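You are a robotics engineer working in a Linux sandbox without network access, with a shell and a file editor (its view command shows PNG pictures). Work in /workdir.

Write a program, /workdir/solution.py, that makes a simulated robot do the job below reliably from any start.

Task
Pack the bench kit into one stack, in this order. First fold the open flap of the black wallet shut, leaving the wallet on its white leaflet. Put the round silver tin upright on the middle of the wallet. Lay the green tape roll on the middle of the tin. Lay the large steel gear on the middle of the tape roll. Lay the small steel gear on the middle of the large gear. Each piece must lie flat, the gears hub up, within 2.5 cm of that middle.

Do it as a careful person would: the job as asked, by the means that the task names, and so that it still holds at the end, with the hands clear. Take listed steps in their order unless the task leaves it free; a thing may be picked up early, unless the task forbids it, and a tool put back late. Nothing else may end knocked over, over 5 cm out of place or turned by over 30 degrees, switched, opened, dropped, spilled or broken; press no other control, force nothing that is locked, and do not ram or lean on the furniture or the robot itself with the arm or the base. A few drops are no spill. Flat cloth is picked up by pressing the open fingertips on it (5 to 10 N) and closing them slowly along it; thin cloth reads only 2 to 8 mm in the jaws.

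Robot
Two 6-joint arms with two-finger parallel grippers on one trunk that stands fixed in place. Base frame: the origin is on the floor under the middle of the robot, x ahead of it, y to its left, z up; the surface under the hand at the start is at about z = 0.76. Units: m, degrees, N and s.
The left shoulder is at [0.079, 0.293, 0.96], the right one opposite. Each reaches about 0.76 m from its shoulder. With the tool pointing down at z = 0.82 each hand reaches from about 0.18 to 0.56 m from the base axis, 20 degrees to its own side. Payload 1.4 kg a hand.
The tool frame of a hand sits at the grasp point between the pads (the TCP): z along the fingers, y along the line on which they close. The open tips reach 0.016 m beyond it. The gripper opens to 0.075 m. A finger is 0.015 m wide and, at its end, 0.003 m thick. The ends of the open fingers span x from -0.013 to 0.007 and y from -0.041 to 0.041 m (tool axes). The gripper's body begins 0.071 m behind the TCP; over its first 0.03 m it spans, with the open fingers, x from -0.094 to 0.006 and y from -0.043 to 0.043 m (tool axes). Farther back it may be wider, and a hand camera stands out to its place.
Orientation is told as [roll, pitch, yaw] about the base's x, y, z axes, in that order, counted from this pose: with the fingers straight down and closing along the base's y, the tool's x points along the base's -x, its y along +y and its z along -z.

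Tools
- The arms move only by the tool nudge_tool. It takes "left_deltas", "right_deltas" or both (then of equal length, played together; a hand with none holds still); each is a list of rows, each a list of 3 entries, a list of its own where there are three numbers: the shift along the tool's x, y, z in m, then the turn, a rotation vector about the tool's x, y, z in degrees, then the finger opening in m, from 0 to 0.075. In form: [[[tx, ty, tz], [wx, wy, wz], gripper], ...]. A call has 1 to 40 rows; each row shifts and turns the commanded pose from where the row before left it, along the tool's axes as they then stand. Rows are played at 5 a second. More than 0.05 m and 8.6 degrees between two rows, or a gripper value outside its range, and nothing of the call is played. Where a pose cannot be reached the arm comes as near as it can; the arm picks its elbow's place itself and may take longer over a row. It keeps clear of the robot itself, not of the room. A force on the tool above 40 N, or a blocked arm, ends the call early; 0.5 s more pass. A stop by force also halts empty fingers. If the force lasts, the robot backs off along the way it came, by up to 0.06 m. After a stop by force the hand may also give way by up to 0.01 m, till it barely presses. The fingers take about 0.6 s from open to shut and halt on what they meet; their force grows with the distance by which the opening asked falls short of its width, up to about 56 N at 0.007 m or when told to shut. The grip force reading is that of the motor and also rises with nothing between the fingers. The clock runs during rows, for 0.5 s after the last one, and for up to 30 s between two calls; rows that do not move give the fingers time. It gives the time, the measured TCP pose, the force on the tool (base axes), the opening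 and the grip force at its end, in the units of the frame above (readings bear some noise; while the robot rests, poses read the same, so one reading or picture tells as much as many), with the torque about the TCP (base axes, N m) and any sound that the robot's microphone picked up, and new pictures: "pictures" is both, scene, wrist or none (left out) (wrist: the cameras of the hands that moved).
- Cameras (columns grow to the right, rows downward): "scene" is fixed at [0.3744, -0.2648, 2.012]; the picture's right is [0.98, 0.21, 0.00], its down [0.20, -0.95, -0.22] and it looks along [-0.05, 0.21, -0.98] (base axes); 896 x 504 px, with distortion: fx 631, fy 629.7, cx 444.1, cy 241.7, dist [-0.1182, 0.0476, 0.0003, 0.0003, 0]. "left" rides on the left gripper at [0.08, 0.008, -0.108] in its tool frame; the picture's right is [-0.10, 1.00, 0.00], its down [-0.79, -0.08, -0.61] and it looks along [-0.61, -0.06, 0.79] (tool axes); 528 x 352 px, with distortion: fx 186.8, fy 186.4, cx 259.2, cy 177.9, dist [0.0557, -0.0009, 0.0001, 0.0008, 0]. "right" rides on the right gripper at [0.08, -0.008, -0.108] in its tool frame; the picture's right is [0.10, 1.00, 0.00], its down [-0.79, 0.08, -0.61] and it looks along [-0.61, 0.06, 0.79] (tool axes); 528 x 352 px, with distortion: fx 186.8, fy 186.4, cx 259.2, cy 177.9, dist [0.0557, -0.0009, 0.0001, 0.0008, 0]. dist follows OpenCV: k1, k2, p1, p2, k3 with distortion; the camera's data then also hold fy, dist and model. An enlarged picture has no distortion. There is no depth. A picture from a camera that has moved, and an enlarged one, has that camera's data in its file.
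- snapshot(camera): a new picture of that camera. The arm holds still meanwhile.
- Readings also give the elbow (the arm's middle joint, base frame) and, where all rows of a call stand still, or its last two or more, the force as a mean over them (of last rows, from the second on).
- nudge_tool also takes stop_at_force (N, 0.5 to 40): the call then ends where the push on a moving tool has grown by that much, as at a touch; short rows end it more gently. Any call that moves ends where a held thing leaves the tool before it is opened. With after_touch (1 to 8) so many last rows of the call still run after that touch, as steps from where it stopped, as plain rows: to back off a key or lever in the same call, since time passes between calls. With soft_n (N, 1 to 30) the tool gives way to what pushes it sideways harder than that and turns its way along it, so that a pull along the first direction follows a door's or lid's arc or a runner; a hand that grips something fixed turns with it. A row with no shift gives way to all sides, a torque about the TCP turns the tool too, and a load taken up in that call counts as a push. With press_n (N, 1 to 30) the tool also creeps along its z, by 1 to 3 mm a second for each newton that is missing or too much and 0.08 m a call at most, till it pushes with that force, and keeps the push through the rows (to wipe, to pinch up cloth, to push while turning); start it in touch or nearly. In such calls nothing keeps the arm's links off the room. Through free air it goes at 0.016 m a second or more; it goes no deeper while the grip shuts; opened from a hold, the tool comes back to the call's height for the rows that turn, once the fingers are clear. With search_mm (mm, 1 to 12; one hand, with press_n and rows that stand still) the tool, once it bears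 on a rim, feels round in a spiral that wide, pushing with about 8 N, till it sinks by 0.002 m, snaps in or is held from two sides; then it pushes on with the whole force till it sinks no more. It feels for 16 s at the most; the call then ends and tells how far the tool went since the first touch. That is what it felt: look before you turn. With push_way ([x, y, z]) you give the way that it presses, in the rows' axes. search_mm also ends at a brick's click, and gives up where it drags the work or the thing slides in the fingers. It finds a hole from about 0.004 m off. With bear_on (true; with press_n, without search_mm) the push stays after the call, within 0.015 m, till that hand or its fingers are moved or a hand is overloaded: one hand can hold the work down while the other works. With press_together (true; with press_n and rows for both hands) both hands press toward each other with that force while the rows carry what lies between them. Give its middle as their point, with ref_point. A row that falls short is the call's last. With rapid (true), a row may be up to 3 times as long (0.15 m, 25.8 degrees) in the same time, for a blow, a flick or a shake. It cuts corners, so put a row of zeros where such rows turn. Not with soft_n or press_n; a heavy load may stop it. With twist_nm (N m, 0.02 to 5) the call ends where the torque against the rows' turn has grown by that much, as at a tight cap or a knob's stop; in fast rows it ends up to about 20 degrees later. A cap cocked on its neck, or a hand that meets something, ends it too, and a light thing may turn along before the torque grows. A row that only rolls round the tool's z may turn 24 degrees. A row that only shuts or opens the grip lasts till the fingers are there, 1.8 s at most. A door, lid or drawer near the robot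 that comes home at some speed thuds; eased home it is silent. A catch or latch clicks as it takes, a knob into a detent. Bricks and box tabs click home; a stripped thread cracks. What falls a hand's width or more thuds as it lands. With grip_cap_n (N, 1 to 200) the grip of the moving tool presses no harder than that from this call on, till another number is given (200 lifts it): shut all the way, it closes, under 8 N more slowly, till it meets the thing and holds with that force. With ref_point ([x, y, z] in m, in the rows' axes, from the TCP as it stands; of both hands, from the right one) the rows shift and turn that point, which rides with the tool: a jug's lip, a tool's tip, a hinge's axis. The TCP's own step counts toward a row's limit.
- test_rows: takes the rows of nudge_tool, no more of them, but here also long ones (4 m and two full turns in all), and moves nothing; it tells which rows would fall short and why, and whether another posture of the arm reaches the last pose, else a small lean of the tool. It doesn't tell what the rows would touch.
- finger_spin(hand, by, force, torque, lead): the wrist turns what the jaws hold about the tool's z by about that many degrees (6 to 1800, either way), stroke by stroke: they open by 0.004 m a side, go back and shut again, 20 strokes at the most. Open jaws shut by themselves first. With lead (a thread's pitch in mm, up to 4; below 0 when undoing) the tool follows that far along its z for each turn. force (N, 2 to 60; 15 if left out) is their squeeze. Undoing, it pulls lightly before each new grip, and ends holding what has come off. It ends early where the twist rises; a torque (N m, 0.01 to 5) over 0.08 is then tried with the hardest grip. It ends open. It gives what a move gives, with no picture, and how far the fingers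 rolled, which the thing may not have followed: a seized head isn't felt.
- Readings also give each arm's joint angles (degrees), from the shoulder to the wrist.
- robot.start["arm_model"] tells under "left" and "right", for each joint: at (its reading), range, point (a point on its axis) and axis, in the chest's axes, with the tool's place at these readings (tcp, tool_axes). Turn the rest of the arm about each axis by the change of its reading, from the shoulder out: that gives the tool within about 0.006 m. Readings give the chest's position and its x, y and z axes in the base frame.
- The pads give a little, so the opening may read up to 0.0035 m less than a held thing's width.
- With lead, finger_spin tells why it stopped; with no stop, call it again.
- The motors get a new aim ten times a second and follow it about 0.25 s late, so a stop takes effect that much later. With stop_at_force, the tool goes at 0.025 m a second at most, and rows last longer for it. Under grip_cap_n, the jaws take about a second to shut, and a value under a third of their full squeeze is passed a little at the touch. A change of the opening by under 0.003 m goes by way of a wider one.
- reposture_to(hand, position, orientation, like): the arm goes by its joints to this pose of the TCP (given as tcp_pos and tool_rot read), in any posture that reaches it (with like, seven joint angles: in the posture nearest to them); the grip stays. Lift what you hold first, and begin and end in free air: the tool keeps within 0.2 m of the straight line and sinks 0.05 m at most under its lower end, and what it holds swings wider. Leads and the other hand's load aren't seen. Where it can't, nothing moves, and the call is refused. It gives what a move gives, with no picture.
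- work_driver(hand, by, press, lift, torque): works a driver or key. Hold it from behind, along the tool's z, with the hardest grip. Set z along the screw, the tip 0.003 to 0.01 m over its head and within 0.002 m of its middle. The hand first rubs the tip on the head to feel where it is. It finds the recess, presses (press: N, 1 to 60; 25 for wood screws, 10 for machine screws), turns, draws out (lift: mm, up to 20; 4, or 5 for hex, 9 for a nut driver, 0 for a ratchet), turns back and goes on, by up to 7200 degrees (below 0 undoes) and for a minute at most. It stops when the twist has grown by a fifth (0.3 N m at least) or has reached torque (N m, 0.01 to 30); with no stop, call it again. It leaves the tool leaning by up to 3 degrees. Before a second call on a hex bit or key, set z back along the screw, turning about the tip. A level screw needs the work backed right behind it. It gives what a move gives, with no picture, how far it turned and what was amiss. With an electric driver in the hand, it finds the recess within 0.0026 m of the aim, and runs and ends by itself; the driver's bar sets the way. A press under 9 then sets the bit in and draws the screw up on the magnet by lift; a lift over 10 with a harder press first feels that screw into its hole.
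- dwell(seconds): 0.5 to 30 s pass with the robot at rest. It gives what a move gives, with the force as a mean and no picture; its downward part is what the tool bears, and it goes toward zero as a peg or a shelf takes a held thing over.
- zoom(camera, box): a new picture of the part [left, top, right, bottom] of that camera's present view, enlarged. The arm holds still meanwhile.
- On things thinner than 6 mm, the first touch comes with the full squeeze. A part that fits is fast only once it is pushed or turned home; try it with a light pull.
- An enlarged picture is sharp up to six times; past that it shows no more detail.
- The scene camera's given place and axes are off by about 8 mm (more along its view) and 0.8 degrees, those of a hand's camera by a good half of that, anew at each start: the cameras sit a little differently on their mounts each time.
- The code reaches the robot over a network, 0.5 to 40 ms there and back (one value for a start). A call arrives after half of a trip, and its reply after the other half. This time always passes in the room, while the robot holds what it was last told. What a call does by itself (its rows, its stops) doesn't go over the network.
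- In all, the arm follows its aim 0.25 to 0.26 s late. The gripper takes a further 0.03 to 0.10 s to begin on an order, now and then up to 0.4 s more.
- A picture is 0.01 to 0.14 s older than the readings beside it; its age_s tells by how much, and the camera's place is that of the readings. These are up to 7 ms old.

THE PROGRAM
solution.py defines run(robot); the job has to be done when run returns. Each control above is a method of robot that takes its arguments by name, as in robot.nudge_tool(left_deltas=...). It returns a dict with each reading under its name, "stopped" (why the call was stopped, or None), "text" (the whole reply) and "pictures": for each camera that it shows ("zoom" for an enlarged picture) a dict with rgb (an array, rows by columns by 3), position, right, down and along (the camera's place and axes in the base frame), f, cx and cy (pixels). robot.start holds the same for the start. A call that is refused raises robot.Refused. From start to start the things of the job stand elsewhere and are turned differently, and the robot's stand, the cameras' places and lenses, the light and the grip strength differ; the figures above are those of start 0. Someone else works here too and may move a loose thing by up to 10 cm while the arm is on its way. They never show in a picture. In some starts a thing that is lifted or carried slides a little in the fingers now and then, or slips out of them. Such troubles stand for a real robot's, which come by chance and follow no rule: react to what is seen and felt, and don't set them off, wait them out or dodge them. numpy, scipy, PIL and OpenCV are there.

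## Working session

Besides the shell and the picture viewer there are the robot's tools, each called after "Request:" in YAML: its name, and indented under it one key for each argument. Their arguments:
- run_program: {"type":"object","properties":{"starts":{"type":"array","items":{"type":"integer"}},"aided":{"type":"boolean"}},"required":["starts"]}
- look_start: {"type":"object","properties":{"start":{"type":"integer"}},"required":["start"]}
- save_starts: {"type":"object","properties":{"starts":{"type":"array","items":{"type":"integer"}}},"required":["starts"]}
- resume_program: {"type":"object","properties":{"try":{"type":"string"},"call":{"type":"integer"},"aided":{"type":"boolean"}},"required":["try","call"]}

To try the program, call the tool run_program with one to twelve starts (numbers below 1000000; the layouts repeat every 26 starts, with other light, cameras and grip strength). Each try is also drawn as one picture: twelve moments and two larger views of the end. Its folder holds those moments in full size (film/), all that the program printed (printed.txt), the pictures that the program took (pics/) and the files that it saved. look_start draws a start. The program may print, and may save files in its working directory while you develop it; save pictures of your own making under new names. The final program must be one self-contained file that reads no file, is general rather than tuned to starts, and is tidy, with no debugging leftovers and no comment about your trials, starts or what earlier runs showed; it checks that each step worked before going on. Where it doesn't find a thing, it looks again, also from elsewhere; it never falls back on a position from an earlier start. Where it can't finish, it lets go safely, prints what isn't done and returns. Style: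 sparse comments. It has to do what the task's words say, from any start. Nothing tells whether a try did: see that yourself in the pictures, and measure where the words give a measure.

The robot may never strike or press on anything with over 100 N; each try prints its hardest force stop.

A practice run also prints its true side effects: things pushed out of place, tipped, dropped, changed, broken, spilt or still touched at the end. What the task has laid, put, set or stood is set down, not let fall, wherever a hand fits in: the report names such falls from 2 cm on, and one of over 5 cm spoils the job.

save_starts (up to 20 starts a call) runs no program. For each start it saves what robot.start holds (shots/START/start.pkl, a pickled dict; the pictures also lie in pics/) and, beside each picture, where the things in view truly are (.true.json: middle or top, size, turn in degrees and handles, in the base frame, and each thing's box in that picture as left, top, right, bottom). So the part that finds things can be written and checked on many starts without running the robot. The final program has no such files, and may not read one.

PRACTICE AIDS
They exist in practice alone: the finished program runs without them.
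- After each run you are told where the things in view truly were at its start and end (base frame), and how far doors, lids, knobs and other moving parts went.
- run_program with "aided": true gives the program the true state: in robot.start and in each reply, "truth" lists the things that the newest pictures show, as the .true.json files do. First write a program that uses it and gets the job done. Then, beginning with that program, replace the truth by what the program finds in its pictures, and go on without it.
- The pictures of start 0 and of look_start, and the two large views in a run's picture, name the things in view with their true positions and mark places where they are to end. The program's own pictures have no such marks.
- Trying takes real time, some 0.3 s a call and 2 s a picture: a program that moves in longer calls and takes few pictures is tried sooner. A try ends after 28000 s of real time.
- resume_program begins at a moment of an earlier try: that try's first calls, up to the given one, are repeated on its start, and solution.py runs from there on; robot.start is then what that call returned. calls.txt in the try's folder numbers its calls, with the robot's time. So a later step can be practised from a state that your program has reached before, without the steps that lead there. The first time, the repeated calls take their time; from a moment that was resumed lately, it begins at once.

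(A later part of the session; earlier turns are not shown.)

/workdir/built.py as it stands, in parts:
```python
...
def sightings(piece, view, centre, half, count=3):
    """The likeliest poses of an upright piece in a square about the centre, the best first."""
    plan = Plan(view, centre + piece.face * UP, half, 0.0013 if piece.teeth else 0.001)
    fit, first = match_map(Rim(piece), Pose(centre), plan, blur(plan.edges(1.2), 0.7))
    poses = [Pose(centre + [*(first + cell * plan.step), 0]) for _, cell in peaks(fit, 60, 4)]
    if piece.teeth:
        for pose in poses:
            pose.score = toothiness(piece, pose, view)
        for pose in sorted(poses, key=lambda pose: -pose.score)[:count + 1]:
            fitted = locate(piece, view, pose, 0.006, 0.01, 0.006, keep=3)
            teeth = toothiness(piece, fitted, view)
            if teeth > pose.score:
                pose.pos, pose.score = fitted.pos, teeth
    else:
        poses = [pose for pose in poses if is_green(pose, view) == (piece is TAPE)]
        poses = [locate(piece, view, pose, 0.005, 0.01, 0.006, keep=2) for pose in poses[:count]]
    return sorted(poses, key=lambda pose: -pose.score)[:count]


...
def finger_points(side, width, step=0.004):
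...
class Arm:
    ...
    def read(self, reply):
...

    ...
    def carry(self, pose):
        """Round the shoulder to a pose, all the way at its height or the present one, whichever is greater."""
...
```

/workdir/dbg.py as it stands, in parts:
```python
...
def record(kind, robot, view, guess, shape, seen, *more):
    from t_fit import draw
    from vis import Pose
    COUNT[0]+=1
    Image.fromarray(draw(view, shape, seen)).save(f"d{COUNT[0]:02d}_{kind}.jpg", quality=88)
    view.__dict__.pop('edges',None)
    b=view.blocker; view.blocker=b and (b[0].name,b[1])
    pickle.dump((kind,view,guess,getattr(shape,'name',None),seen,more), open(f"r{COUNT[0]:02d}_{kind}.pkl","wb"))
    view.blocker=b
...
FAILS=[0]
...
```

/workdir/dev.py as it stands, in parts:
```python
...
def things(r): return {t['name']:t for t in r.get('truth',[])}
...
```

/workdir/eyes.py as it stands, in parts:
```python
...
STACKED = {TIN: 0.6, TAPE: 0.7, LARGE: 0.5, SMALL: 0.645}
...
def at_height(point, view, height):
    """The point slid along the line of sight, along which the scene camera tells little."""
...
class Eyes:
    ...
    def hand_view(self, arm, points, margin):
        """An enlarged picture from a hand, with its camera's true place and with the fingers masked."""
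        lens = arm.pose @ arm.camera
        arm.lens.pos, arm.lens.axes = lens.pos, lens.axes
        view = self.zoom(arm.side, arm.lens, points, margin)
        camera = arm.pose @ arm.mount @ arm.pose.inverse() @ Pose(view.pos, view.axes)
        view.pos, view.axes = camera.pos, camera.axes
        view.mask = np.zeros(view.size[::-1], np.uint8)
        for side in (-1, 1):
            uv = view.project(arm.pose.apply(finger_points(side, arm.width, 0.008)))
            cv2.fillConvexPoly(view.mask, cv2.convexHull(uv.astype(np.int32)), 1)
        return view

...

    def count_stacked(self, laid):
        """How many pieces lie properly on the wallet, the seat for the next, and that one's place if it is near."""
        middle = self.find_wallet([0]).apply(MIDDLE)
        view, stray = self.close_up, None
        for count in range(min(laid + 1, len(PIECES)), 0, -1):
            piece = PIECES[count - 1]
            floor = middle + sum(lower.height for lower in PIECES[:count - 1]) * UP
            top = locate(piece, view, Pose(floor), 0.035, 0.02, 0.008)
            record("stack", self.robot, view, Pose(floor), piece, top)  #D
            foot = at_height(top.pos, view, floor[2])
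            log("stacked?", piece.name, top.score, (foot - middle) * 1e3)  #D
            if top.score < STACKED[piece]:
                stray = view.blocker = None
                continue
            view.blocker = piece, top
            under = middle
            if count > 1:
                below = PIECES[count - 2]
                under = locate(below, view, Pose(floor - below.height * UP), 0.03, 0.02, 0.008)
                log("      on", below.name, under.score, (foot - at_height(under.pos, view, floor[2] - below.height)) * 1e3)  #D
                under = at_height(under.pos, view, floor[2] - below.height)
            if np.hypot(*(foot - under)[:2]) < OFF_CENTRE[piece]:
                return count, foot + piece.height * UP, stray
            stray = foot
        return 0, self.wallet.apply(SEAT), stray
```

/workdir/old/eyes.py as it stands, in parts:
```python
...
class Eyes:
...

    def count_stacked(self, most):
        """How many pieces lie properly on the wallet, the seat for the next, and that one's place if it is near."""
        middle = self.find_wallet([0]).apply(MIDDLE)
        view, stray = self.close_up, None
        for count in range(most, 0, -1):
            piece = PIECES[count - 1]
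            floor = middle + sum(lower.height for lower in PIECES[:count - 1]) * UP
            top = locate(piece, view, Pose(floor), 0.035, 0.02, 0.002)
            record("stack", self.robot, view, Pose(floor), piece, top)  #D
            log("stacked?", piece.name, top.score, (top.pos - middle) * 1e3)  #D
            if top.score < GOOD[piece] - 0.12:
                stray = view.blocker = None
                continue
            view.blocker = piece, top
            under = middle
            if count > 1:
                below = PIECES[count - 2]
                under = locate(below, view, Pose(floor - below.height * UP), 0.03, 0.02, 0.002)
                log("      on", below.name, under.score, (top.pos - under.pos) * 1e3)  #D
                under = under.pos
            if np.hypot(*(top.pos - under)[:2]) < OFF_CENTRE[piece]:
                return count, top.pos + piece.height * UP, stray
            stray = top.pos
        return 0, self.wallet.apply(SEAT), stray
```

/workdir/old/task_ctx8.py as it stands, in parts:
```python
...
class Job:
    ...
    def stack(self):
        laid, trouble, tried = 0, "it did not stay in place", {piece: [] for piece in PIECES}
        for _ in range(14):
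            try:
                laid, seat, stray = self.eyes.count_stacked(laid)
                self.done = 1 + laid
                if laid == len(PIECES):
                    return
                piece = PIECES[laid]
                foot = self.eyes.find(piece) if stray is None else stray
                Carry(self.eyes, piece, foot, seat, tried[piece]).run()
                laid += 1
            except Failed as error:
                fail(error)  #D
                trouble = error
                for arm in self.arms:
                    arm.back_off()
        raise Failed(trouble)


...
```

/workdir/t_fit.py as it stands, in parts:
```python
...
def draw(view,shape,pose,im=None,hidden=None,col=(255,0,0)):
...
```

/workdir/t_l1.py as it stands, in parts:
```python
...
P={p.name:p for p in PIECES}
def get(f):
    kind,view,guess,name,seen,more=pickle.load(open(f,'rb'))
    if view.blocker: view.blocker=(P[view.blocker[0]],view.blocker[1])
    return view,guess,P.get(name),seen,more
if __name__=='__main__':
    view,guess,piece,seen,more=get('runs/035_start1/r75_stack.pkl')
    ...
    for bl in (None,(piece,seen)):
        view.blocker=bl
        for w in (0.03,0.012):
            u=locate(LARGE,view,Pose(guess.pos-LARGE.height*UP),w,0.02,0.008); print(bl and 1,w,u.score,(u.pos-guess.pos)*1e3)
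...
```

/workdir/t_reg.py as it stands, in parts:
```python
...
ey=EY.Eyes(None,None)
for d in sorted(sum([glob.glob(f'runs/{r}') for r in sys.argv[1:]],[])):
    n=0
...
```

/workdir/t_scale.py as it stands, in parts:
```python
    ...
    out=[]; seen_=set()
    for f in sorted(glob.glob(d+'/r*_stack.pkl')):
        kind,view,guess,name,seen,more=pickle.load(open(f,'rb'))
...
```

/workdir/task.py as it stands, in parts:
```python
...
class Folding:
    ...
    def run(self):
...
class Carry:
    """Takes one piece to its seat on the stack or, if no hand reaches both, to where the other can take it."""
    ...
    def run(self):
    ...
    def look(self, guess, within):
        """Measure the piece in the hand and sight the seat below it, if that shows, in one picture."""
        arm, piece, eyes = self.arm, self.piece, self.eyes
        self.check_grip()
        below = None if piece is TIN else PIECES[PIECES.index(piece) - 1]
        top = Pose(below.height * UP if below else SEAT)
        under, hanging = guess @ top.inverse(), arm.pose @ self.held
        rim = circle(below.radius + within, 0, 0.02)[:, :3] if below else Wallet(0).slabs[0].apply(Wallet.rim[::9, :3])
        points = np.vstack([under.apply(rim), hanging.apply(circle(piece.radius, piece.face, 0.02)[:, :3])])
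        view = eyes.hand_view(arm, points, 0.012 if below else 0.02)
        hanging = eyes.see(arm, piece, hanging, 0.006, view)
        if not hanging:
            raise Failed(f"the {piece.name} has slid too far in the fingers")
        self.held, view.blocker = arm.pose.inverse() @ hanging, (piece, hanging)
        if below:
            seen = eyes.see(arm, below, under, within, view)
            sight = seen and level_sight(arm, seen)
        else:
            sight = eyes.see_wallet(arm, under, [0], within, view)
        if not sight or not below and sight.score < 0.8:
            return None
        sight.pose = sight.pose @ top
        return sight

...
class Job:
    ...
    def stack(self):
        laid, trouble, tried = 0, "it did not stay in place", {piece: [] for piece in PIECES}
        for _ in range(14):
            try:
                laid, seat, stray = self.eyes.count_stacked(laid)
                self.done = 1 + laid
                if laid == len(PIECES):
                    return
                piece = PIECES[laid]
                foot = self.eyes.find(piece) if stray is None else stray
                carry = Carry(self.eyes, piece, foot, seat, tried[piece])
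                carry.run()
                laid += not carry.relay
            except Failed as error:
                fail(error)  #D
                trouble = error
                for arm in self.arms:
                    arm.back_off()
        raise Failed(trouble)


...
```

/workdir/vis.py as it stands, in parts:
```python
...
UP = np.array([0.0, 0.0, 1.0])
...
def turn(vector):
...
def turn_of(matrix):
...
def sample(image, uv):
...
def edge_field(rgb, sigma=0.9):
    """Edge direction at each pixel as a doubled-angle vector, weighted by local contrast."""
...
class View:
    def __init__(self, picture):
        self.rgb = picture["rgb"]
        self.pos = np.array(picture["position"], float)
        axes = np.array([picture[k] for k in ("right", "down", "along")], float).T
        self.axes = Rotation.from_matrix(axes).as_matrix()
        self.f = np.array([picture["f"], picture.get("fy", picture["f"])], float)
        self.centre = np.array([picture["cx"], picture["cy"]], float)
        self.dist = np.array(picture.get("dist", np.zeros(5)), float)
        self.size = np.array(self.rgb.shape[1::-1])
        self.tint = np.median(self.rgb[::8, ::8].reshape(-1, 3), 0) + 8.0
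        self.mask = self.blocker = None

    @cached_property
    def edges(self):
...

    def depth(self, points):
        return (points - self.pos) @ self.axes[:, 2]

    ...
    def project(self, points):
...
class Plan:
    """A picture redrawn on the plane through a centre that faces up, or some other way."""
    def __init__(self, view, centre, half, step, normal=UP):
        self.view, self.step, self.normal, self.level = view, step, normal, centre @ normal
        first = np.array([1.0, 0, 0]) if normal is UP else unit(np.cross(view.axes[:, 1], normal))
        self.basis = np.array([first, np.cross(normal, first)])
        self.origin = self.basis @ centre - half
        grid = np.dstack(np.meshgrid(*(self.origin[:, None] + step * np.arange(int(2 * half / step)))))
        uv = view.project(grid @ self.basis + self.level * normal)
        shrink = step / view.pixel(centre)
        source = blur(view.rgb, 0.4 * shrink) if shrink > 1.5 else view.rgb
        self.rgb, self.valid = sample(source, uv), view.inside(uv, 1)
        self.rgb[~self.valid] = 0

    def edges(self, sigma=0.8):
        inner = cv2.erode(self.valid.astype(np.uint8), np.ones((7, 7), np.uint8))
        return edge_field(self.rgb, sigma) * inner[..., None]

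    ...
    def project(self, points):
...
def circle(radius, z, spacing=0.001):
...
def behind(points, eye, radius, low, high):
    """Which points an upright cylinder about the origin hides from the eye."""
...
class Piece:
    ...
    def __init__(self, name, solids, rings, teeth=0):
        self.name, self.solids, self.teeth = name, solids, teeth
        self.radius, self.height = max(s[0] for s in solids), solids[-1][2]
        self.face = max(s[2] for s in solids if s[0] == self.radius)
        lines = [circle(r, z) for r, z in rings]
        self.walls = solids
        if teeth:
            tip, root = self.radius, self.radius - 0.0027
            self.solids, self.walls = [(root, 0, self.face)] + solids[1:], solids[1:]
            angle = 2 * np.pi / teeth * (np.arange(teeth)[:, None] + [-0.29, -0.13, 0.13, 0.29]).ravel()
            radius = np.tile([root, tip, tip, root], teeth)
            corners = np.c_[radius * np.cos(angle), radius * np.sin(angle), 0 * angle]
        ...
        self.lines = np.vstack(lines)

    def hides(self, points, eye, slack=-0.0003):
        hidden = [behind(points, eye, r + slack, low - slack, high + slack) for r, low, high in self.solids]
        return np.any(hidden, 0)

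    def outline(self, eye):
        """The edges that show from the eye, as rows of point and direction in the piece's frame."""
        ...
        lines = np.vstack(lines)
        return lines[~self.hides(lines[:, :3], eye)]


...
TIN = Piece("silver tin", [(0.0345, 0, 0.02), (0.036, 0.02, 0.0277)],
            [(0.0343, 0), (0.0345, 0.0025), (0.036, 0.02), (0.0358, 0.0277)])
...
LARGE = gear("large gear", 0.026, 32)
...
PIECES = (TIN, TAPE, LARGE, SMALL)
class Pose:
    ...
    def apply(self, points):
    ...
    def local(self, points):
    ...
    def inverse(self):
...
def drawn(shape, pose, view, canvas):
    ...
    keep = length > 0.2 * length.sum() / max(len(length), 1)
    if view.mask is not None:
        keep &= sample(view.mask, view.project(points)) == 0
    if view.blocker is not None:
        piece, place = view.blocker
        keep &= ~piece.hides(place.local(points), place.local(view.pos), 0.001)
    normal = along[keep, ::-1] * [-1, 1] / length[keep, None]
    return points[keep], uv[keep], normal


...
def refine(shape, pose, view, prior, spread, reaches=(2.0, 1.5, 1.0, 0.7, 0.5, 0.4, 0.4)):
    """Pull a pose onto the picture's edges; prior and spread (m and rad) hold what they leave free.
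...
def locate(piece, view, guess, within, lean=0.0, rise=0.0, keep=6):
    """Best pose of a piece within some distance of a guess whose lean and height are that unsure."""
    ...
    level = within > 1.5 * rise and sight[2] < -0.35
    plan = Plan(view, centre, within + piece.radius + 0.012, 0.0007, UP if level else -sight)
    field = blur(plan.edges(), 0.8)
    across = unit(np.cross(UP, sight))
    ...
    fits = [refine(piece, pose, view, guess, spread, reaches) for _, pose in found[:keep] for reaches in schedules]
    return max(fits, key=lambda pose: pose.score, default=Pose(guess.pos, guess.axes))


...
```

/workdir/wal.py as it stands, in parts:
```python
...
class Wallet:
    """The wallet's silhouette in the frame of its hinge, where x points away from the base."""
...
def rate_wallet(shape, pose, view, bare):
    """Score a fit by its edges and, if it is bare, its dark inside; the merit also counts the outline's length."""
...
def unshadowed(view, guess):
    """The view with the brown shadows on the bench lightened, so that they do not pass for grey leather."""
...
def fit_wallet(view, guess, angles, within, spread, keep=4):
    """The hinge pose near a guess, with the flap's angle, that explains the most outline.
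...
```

View /workdir/m.png

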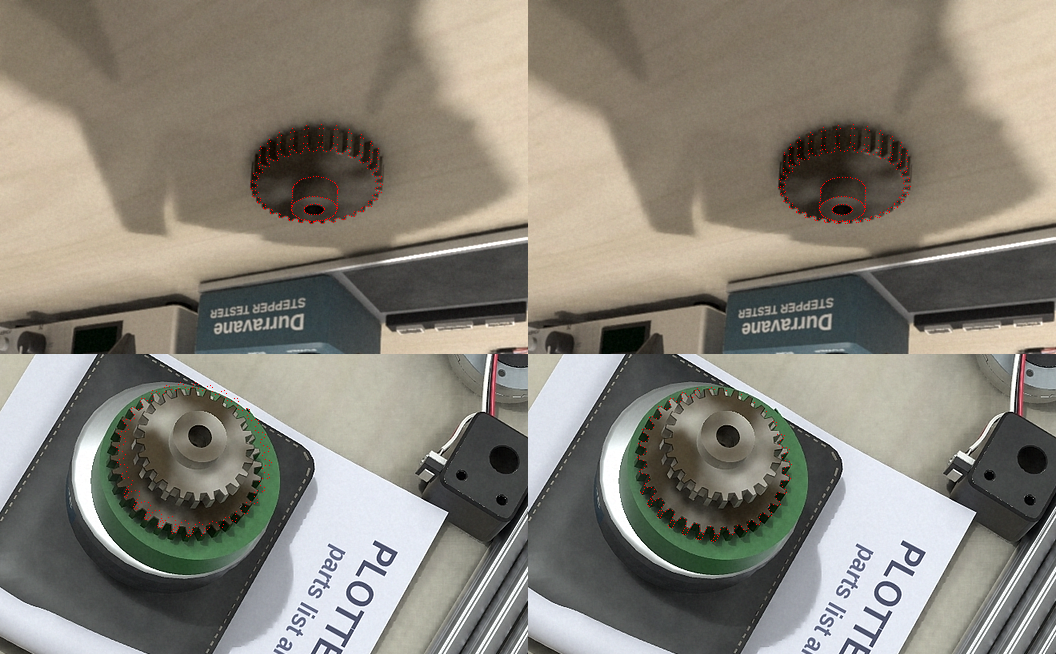

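```bash
cd /workdir && python3 - <<'E'
s=open('vis.py').read()
def rep(a,b,cnt=1):
    global s
    assert a in s,a
    s=s.replace(a,b,cnt)
rep("        self.mask = self.blocker = None\n","        self.mask = np.zeros(self.rgb.shape[:2], np.uint8)\n")
rep('''    def depth(self, points):''','''    def cover(self, *clouds):
        """Leave out of all fits what lies behind these convex things."""
        for points in clouds:
            cv2.fillConvexPoly(self.mask, cv2.convexHull(self.project(points).round().astype(np.int32)), 1)

    def depth(self, points):''')
rep('''        self.rgb[~self.valid] = 0
''','''        self.rgb[~self.valid] = 0
        self.covered = sample(view.mask, uv) > 0
''')
rep('''        return edge_field(self.rgb, sigma) * inner[..., None]''','''        return edge_field(self.rgb, sigma) * (inner * ~self.covered)[..., None]''')
rep('''    if view.mask is not None:
        keep &= sample(view.mask, view.project(points)) == 0
    if view.blocker is not None:
        piece, place = view.blocker
        keep &= ~piece.hides(place.local(points), place.local(view.pos), 0.001)
''','''    if canvas is view:
        keep &= sample(view.mask, uv) == 0
''')
rep('''        self.walls = solids
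''','''        self.walls = solids
        self.hulls = [np.vstack([circle(r + 0.0005, z, 0.004)[:, :3] for z in (low - 0.0005, high + 0.0005)])
                      for r, low, high in solids]
''')
rep('''    def hides(self, points, eye, slack=-0.0003):
        hidden = [behind(points, eye, r + slack, low - slack, high + slack) for r, low, high in self.solids]
        return np.any(hidden, 0)

''','')
rep('''        return lines[~self.hides(lines[:, :3], eye)]''','''        hidden = [behind(lines[:, :3], eye, r - 0.0003, low + 0.0003, high - 0.0003) for r, low, high in self.solids]
        return lines[~np.any(hidden, 0)]''')
rep('''    return max(fits, key=lambda pose: pose.score, default=Pose(guess.pos, guess.axes))
''','''    if piece.teeth:
        for best in sorted(fits, key=lambda pose: -pose.score)[:2]:
            spun = [best @ Pose([0, 0, 0], turn(k * np.pi / 2 / piece.teeth * UP)) for k in range(4)]
            fits += [refine(piece, pose, view, guess, spread, short) for pose in spun]
    return max(fits, key=lambda pose: pose.score, default=Pose(guess.pos, guess.axes))
''')
open('vis.py','w').write(s)
s=open('eyes.py').read()
rep('''        view.mask = np.zeros(view.size[::-1], np.uint8)
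        for side in (-1, 1):
            uv = view.project(arm.pose.apply(finger_points(side, arm.width, 0.008)))
            cv2.fillConvexPoly(view.mask, cv2.convexHull(uv.astype(np.int32)), 1)
''','''        view.cover(*(arm.pose.apply(finger_points(side, arm.width, 0.008)) for side in (-1, 1)))
''')
open('eyes.py','w').write(s)
s=open('task.py').read()
rep('''        self.held, view.blocker = arm.pose.inverse() @ hanging, (piece, hanging)
''','''        self.held = arm.pose.inverse() @ hanging
        view.cover(*map(hanging.apply, piece.hulls))
''')
open('task.py','w').write(s)
s=open('dbg.py').read()
rep('''    b=view.blocker; view.blocker=b and (b[0].name,b[1])
''','')
rep('''    view.blocker=b
''','')
open('dbg.py','w').write(s)
s=open('t_l1.py').read()
rep('''    if view.blocker: view.blocker=(P[view.blocker[0]],view.blocker[1])
''','''    if view.mask is None: view.mask=np.zeros(view.rgb.shape[:2],np.uint8)
    if getattr(view,'blocker',None): view.cover(*map(view.blocker[1].apply,P[view.blocker[0]].hulls))
''')
s=s[:s.index("if __name__")]
open('t_l1.py','w').write(s)
E
grep -n "blocker\|hides" *.py | grep -v "^t_\|built"
cat > t_stk.py <<'E'
import glob,sys,collections
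from t_l1 import *
R=collections.defaultdict(list);U=collections.defaultdict(list)
for d in sorted(sum([glob.glob(f'runs/{r}') for r in sys.argv[1:]],[])):
    seenit=set()
    for f in sorted(glob.glob(d+'/r*_stack.pkl'),key=lambda f:int(f.split('/r')[-1].split('_')[0])):
        view,guess,piece,seen,more=get(f)
        key=(piece.name,round(seen.score*20))
        if key in seenit: continue
        seenit.add(key)
        view.mask[:]=0
        a=locate(piece,view,guess,0.035,0.02,0.008)
        R[piece.name].append((round(a.score,2),round(seen.score,2)))
        if a.score>STACKED[piece] and piece is not TIN:
            below=PIECES[PIECES.index(piece)-1]
            view.cover(*map(a.apply,piece.hulls))
            u=locate(below,view,Pose(guess.pos-below.height*UP),0.03,0.02,0.008)
            off=at_height(a.pos,view,guess.pos[2])-at_height(u.pos,view,guess.pos[2]-below.height)
            U[below.name].append((round(u.score,2),round(np.hypot(*off[:2])*1e3)))
for k,v in R.items(): print(k,' '.join('%.2f/%.2f'%x for x in sorted(v)))
for k,v in U.items(): print('under',k,' '.join('%.2f:%d'%x for x in sorted(v)))
E
(timeout 550 python3 t_stk.py '035_*' '034_*' > a.txt &  timeout 550 python3 t_stk.py '033_*' '032_*' '027_*' > b.txt; wait); cat a.txt b.txt
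```

```text
eyes.py:231:                stray = view.blocker = None
eyes.py:233:            view.blocker = piece, top
vis.py:155:    """Which points an upright cylinder about the origin hides from the eye."""
silver tin 0.32/0.33 0.33/0.32 0.33/0.32 0.37/0.37 0.39/0.39 0.39/0.39 0.39/0.39 0.42/0.42 0.42/0.42 0.44/0.45 0.46/0.46 0.47/0.47 0.75/0.75 0.75/0.79 0.81/0.81 0.81/0.81 0.82/0.82 0.84/0.84 0.84/0.84 0.85/0.85 0.85/0.85 0.86/0.85 0.87/0.87 0.97/0.97 1.00/1.00 1.00/1.00
green tape roll 0.38/0.37 0.38/0.38 0.38/0.38 0.38/0.38 0.38/0.39 0.39/0.38 0.39/0.39 0.39/0.39 0.42/0.42 0.43/0.43 0.46/0.46 0.50/0.50 0.65/0.65 0.92/0.92 0.94/0.94 0.94/0.94 0.95/0.95 0.96/0.96 0.96/0.96 0.96/0.96 0.97/0.97 0.97/0.97 0.98/0.98 1.00/1.00
large gear 0.21/0.00 0.24/0.00 0.24/0.24 0.24/0.26 0.25/0.25 0.26/0.00 0.26/0.00 0.26/0.00 0.26/0.26 0.26/0.26 0.27/0.00 0.28/0.28 0.28/0.28 0.77/0.77 0.77/0.77 0.79/0.79 0.81/0.81 0.84/0.84 0.87/0.87 0.88/0.88 0.88/0.88 0.89/0.89 0.89/0.89
small gear 0.46/0.45 0.47/0.47 0.47/0.47 0.48/0.48 0.48/0.48 0.49/0.49 0.50/0.50 0.50/0.50 0.52/0.52 0.53/0.53 0.54/0.53 0.78/0.78 0.78/0.78 0.80/0.80 0.81/0.81 0.82/0.82 0.83/0.82 0.83/0.83 0.83/0.83 0.84/0.84 0.87/0.87
under silver tin 0.73:4 0.74:1 0.75:2 0.76:2 0.78:5 0.82:4 0.83:3 0.83:5 0.94:3 1.00:1 1.00:4
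under green tape roll 0.90:2 0.90:3 0.91:3 0.92:7 0.93:4 0.95:2 0.95:3 0.97:1 0.97:1 0.99:1
under large gear 0.28:26 0.28:28 0.28:35 0.71:2 0.75:0 0.77:2 0.84:1 0.86:0 0.88:2 0.89:1
silver tin 0.35/0.29 0.36/0.36 0.36/0.36 0.37/0.34 0.38/0.38 0.39/0.38 0.39/0.39 0.39/0.39 0.41/0.41 0.43/0.43 0.46/0.46 0.46/0.46 0.49/0.49 0.50/0.49 0.50/0.49 0.78/0.78 0.79/0.68 0.81/0.81 0.82/0.77 0.82/0.82 0.82/0.82 0.82/0.89 0.84/0.84 0.85/0.86 0.86/0.86 0.87/0.87 0.98/0.88 0.99/0.83 1.00/1.00
green tape roll 0.33/0.32 0.35/0.35 0.36/0.35 0.36/0.36 0.36/0.36 0.36/0.36 0.36/0.37 0.37/0.36 0.38/0.38 0.39/0.38 0.39/0.39 0.43/0.43 0.44/0.44 0.60/0.60 0.94/0.94 0.95/0.95 0.96/0.95 0.96/0.96 0.96/0.96 0.96/0.96 0.96/0.96 0.97/0.96 0.97/0.96 0.97/0.97 0.97/0.97 0.98/0.97 0.98/0.98 0.98/0.98
large gear 0.22/0.00 0.22/0.00 0.23/0.23 0.23/0.23 0.24/0.00 0.24/0.00 0.24/0.00 0.24/0.00 0.24/0.23 0.24/0.24 0.25/0.00 0.26/0.26 0.26/0.27 0.27/0.26 0.28/0.28 0.72/0.71 0.73/0.72 0.78/0.78 0.87/0.87 0.87/0.87 0.87/0.87 0.88/0.88 0.88/0.88 0.89/0.88 0.89/0.88 0.89/0.89 0.90/0.90
small gear 0.40/0.40 0.45/0.45 0.46/0.46 0.46/0.46 0.49/0.49 0.49/0.49 0.49/0.49 0.51/0.51 0.51/0.51 0.52/0.52 0.53/0.52 0.54/0.54 0.74/0.73 0.77/0.77 0.78/0.78 0.81/0.81 0.82/0.82 0.82/0.82 0.84/0.84 0.86/0.85 0.87/0.87
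under silver tin 0.72:4 0.78:3 0.80:2 0.81:1 0.81:12 0.82:3 0.83:1 0.84:3 0.90:2 0.92:3 0.94:1 0.95:2 0.98:2 1.00:3
under green tape roll 0.83:4 0.85:1 0.87:1 0.87:3 0.89:3 0.91:3 0.91:4 0.94:2 0.95:0 0.95:2 0.96:1 0.96:6
under large gear 0.24:34 0.70:1 0.83:2 0.85:2 0.86:1 0.87:1 0.90:3 0.91:2 0.91:3
```

```bash
cd /workdir && cat > t_und.py <<'E'
import glob,sys,collections,time
from t_l1 import *
cases=[]
for f in sorted(glob.glob('runs/0[23]*_start*/r*_stack.pkl')):
    view,guess,piece,seen,more=get(f)
    if piece is SMALL and seen.score>0.7:
        view.mask[:]=0; view.cover(*map(seen.apply,piece.hulls)); cases.append((f,view,guess,seen))
print(len(cases))
for w,rise,keep in ((0.03,0.008,6),(0.03,0.008,20),(0.014,0.008,6),(0.014,0.002,6),(0.014,0.002,12),(0.02,0.002,12),(0.03,0.002,12)):
    t=time.time(); out=[]
    for f,view,guess,seen in cases:
        for g in (seen.pos if w<0.025 else at_height(seen.pos,view,guess.pos[2])*0+guess.pos,):
            u=locate(LARGE,view,Pose(g-LARGE.height*UP),w,0.02,rise,keep)
            out.append(round(u.score,2))
    print(w,rise,keep,sorted(out),round((time.time()-t)/len(cases),2))
print([round((s.pos-g.pos)[2]*1e3,1) for f,v,g,s in cases])
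E
python3 t_und.py
```

```text
19
0.03 0.008 6 [0.24, 0.28, 0.28, 0.28, 0.7, 0.71, 0.75, 0.76, 0.83, 0.84, 0.85, 0.86, 0.86, 0.87, 0.88, 0.89, 0.9, 0.91, 0.91] 0.23
0.03 0.008 20 [0.25, 0.28, 0.28, 0.28, 0.7, 0.71, 0.75, 0.76, 0.83, 0.84, 0.85, 0.86, 0.86, 0.87, 0.88, 0.89, 0.9, 0.91, 0.91] 0.33
0.014 0.008 6 [0.31, 0.71, 0.71, 0.71, 0.73, 0.74, 0.76, 0.76, 0.83, 0.85, 0.86, 0.87, 0.87, 0.88, 0.89, 0.9, 0.9, 0.91, 0.91] 0.2
0.014 0.002 6 [0.31, 0.7, 0.71, 0.71, 0.73, 0.74, 0.75, 0.76, 0.83, 0.83, 0.83, 0.84, 0.85, 0.87, 0.88, 0.88, 0.9, 0.9, 0.91] 0.15
0.014 0.002 12 [0.31, 0.7, 0.71, 0.71, 0.73, 0.74, 0.75, 0.76, 0.83, 0.83, 0.83, 0.84, 0.85, 0.87, 0.88, 0.88, 0.9, 0.9, 0.91] 0.16
0.02 0.002 12 [0.31, 0.7, 0.71, 0.71, 0.73, 0.74, 0.75, 0.76, 0.83, 0.83, 0.83, 0.84, 0.85, 0.87, 0.88, 0.88, 0.9, 0.9, 0.91] 0.17
0.03 0.002 12 [0.25, 0.28, 0.28, 0.28, 0.7, 0.71, 0.75, 0.76, 0.76, 0.81, 0.83, 0.83, 0.84, 0.85, 0.87, 0.88, 0.9, 0.9, 0.91] 0.18
[np.float64(-0.1), np.float64(0.0), np.float64(0.1), np.float64(-0.4), np.float64(-0.2), np.float64(-3.9), np.float64(-0.7), np.float64(-1.9), np.float64(-3.3), np.float64(-1.6), np.float64(-4.7), np.float64(-5.8), np.float64(-6.3), np.float64(-2.2), np.float64(-0.9), np.float64(-4.8), np.float64(-1.1), np.float64(-5.5), np.float64(2.0)]
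```

```bash
cd /workdir && cat >> t_und.py <<'E'
import vis,inspect
src=inspect.getsource(vis.locate)
for step,bl,pk in ((0.0007,0.8,2),(0.0007,0.4,2),(0.0005,0.8,2),(0.0005,0.5,2),(0.0004,0.8,2)):
    exec(src.replace('0.0007',str(step)).replace('plan.edges(), 0.8','plan.edges(), %s'%bl),vis.__dict__)
    t=time.time(); out=[round(vis.locate(LARGE,view,Pose(guess.pos-LARGE.height*UP),0.03,0.02,0.008).score,2) for f,view,guess,seen in cases]
    print(step,bl,sorted(out),round((time.time()-t)/len(cases),2))
E
sed -i 's/^for w,rise,keep in (.*/for w,rise,keep in ():/' t_und.py; python3 t_und.py
```

```text
19
[np.float64(-0.1), np.float64(0.0), np.float64(0.1), np.float64(-0.4), np.float64(-0.2), np.float64(-3.9), np.float64(-0.7), np.float64(-1.9), np.float64(-3.3), np.float64(-1.6), np.float64(-4.7), np.float64(-5.8), np.float64(-6.3), np.float64(-2.2), np.float64(-0.9), np.float64(-4.8), np.float64(-1.1), np.float64(-5.5), np.float64(2.0)]
0.0007 0.8 [0.24, 0.28, 0.28, 0.28, 0.7, 0.71, 0.75, 0.76, 0.83, 0.84, 0.85, 0.86, 0.86, 0.87, 0.88, 0.89, 0.9, 0.91, 0.91] 0.25
0.0007 0.4 [0.24, 0.28, 0.7, 0.71, 0.73, 0.73, 0.75, 0.76, 0.83, 0.84, 0.85, 0.86, 0.86, 0.87, 0.88, 0.89, 0.9, 0.91, 0.91] 0.2
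0.0005 0.8 [0.28, 0.63, 0.7, 0.71, 0.73, 0.73, 0.76, 0.77, 0.83, 0.84, 0.85, 0.86, 0.86, 0.87, 0.88, 0.89, 0.9, 0.91, 0.91] 0.25
0.0005 0.5 [0.28, 0.63, 0.7, 0.71, 0.73, 0.73, 0.76, 0.77, 0.83, 0.84, 0.85, 0.86, 0.86, 0.87, 0.88, 0.89, 0.9, 0.91, 0.91] 0.27
0.0004 0.8 [0.63, 0.69, 0.7, 0.71, 0.73, 0.73, 0.75, 0.77, 0.83, 0.84, 0.85, 0.86, 0.86, 0.87, 0.88, 0.89, 0.9, 0.91, 0.91] 0.29
```

```bash
cd /workdir && python3 - <<'E'
s=open('vis.py').read()
def rep(a,b,cnt=1):
    global s
    assert a in s,a
    s=s.replace(a,b,cnt)
rep('''    plan = Plan(view, centre, within + piece.radius + 0.012, 0.0007, UP if level else -sight)
''','''    step = 0.0004 if piece.teeth and view.depth(centre) > 0.6 else 0.0007
    plan = Plan(view, centre, within + piece.radius + 0.012, step, UP if level else -sight)
''')
open('vis.py','w').write(s)
s=open('eyes.py').read()
rep('''    def count_stacked(self, laid):
        """How many pieces lie properly on the wallet, the seat for the next, and that one's place if it is near."""''','''    def count_stacked(self, most):
        """How many pieces lie properly on the wallet, the seat for the next, and that one's place if it is near."""''')
rep("range(min(laid + 1, len(PIECES)), 0, -1)","range(most, 0, -1)")
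rep("stray = view.blocker = None","stray = None")
rep("            view.blocker = piece, top\n","            view.cover(*map(top.apply, piece.hulls))\n")
open('eyes.py','w').write(s)
s=open('task.py').read()
rep('''        laid, trouble, tried = 0, "it did not stay in place", {piece: [] for piece in PIECES}''','''        begun, trouble, tried = 0, "it did not stay in place", {piece: [] for piece in PIECES}''')
rep("self.eyes.count_stacked(laid)","self.eyes.count_stacked(begun)")
rep('''                piece = PIECES[laid]
''','''                piece, begun = PIECES[laid], max(begun, laid + 1)
''')
rep('''                carry = Carry(self.eyes, piece, foot, seat, tried[piece])
                carry.run()
                laid += not carry.relay
''','''                Carry(self.eyes, piece, foot, seat, tried[piece]).run()
''')
open('task.py','w').write(s)
E
(timeout 570 python3 t_reg.py '035_start1' '035_start15' '035_start18' '034_start1' '033_start3' '033_start22' > a.txt &  timeout 570 python3 t_reg.py '035_start13' '035_start14' '035_start19' '035_start21' '034_start10' '032_start2' '032_start3' > b.txt; wait); cat a.txt b.txt | cut -c1-170
```

```text
runs/033_start22 33
033_start3/r43_piece.pkl large gear 0.008 old 0.60 [20.6 -9.3  5.1] new ('0.61', array([ 16.4, -12.5,   6.3]))
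runs/033_start3 28
runs/034_start1 42
035_start1/r45_piece.pkl large gear 0.006 old 0.74 [ 1.5 -0.1  0.1] new ('0.78', array([-3.1,  2.5,  0.8]))
035_start1/r54_piece.pkl small gear 0.006 old 0.71 [-0.8 15.3 -9. ] new ('0.72', array([ 7. , -5.1, -0.5]))
035_start1/r56_piece.pkl small gear 0.006 old 0.68 [-27.3   2.4 -12.6] new ('0.61', array([-3.5, -6. , -0.1]))
035_start1/r58_piece.pkl small gear 0.006 old 0.70 [-15.9  14.2  -9.7] new ('0.61', array([ 0.8, -3.5,  1.3]))
035_start1/r59_piece.pkl large gear 0.008 old 0.76 [1.  4.6 0.4] new ('0.64', array([ 3.7,  4.7, -0.4]))
035_start1/r60_piece.pkl small gear 0.006 old 0.54 [-16.4  -4.1 -11.3] new ('0.65', array([-15.3,  -5. , -11.5]))
035_start1/r61_piece.pkl large gear 0.008 old 0.65 [ 30.2 -14.1  13.2] new ('0.76', array([20.4, 10.7, 13.8]))
035_start1/r70_piece.pkl small gear 0.006 old 0.76 [-1.7  1.   0.5] new ('0.76', array([-3.7,  2.1,  0.8]))
runs/035_start1 42
runs/035_start15 33
035_start18/r16_piece.pkl silver tin 0.006 old 0.70 [-1.6 -1.4  2.4] new ('0.70', array([0.1, 0.3, 1.5]))
035_start18/r32_piece.pkl silver tin 0.008 old 0.83 [ 0.2 -6.6 -3.1] new ('0.83', array([-1.4, -4.3, -0.6]))
runs/035_start18 47
runs/032_start2 47
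runs/032_start3 67
034_start10/r18_piece.pkl silver tin 0.04 old 0.83 [ 36.6  -9.5 -24. ] new ('0.90', array([ 35.5, -12.4, -22.2]))
runs/034_start10 19
runs/035_start13 40
runs/035_start14 29
035_start19/r30_piece.pkl silver tin 0.008 old 0.74 [ 2.5 -1.6  2.2] new ('0.73', array([ 0.7, -2.4,  4.1]))
035_start19/r34_piece.pkl silver tin 0.008 old 0.75 [-1.5 -0.3  1.2] new ('0.75', array([ 0.5,  0.3, -1. ]))
runs/035_start19 33
runs/035_start21 30
```

```bash
cd /workdir && ls runs/035_start10/d*.jpg | xargs -n1 basename | tr '\n' ' '; python3 mont.py 3 560 runs/035_start10/d0[1-9]*.jpg runs/035_start10/d1[0-2]*.jpg
```

```text
d01_scene.jpg d02_hand.jpg d03_hand.jpg d04_hand.jpg d05_peekoutside.jpg d06_peekunder.jpg d07_peekleave.jpg d08_scene.jpg d09_hand.jpg d10_scene.jpg d11_hand.jpg d12_scene.jpg d13_hand.jpg d14_scene.jpg d15_hand.jpg d16_scene.jpg d17_hand.jpg d18_scene.jpg d19_hand.jpg d20_scene.jpg d21_hand.jpg d22_scene.jpg d23_hand.jpg 
```

View /workdir/m.png

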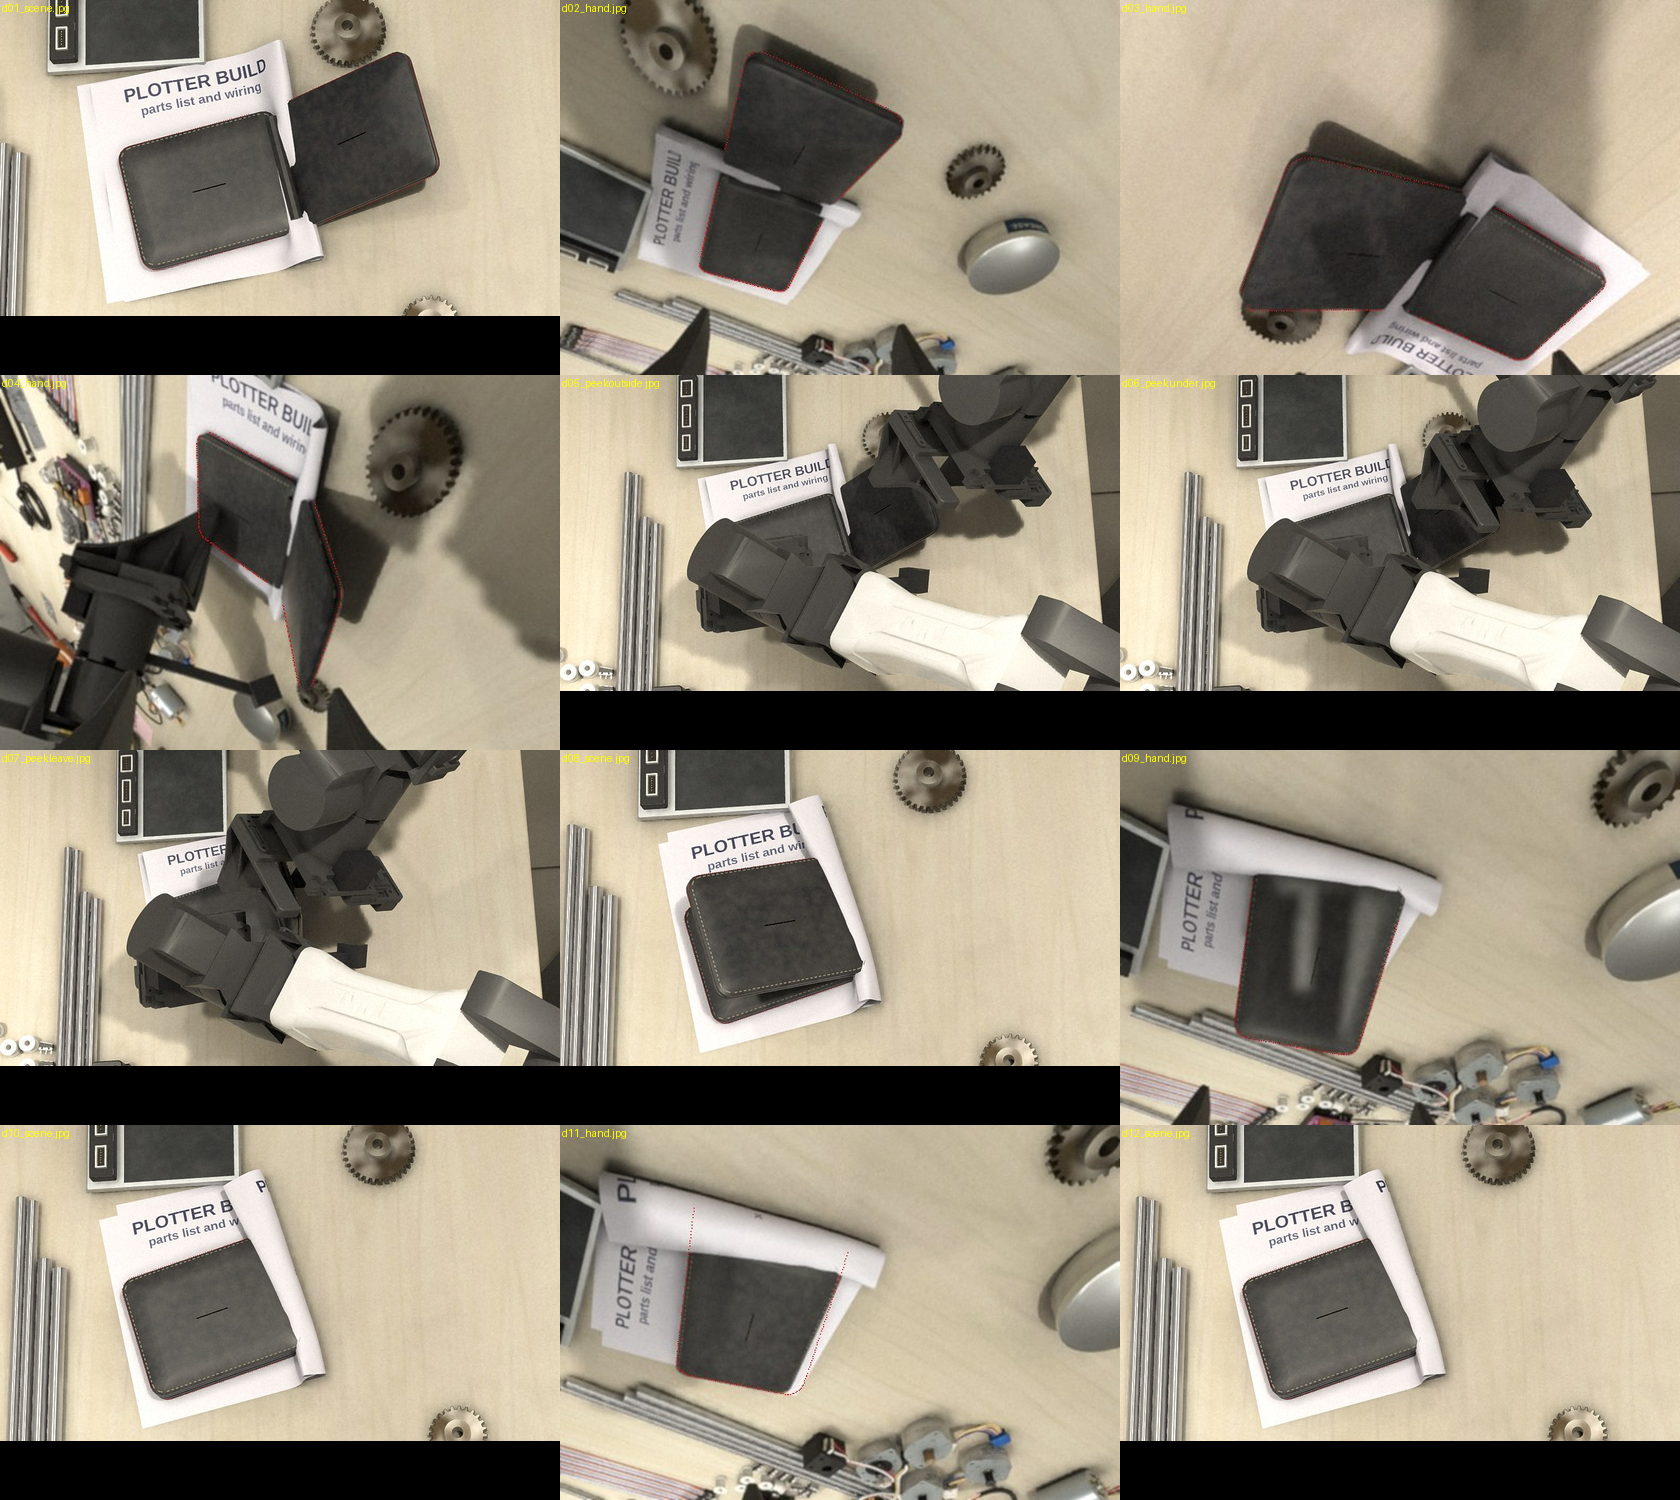

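```bash
cd /workdir && cat > t_w5.py <<'E'
from t_l1 import *
import wal,sys,time
def getw(f):
    view,guess,_,seen,more=get(f); return view,guess,seen,more
if __name__=='__main__':
  view,guess,seen,(angles,within)=getw('runs/035_start10/r11_hand.pkl')
  print(angles,within, view.pos, view.depth(guess.pos))
  ims=[]
  for ang in (angles,[0,1],[0]):
    t=time.time(); b=fit_wallet(view,guess,ang,within,HAND_SPREAD,60)
    print(len(ang),round(b.score,2),round(b.merit,2),((b.pos-guess.pos)*1e3).round(1),round(b.angle,1),np.degrees(turn_of(b.axes@guess.axes.T)).round(1),round(time.time()-t,1))
    ims.append(draw(view,Wallet(b.angle),b))
  sh=Wallet(0); c=refine(sh,b,view,guess,HAND_SPREAD,(2,1.5,1,.8)); rate_wallet(sh,c,unshadowed(view,guess),True); print(c.score,c.merit,c.angle,(c.pos-guess.pos)*1e3)
  ims.append(draw(view,Wallet(0),guess))
  Image.fromarray(np.vstack([np.hstack(ims[:2]),np.hstack(ims[2:])])).save('m.png')
E
python3 t_w5.py
```

```text
range(0, 176, 8) 0.05 [ 0.40671263 -0.13195521  1.02829767] 0.24524181967323821
22 0.56 0.12 [-20.7 -11.8 -19.5] 13.3 [-1.4 -0.3  3.1] 3.9
2 0.13 0.0 [ 9.5 -5.7  2. ] 0.2 [1.3 0.4 0.1] 1.0
1 0.97 0.51 [ -6.4  -6.1 -10.7] 0.0 [-3.8  3.6  2.1] 1.2
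0.2398164333440741 0.0023082331709367134 0.0 [ 23.57100377   3.6311601  -14.093141  ]
```

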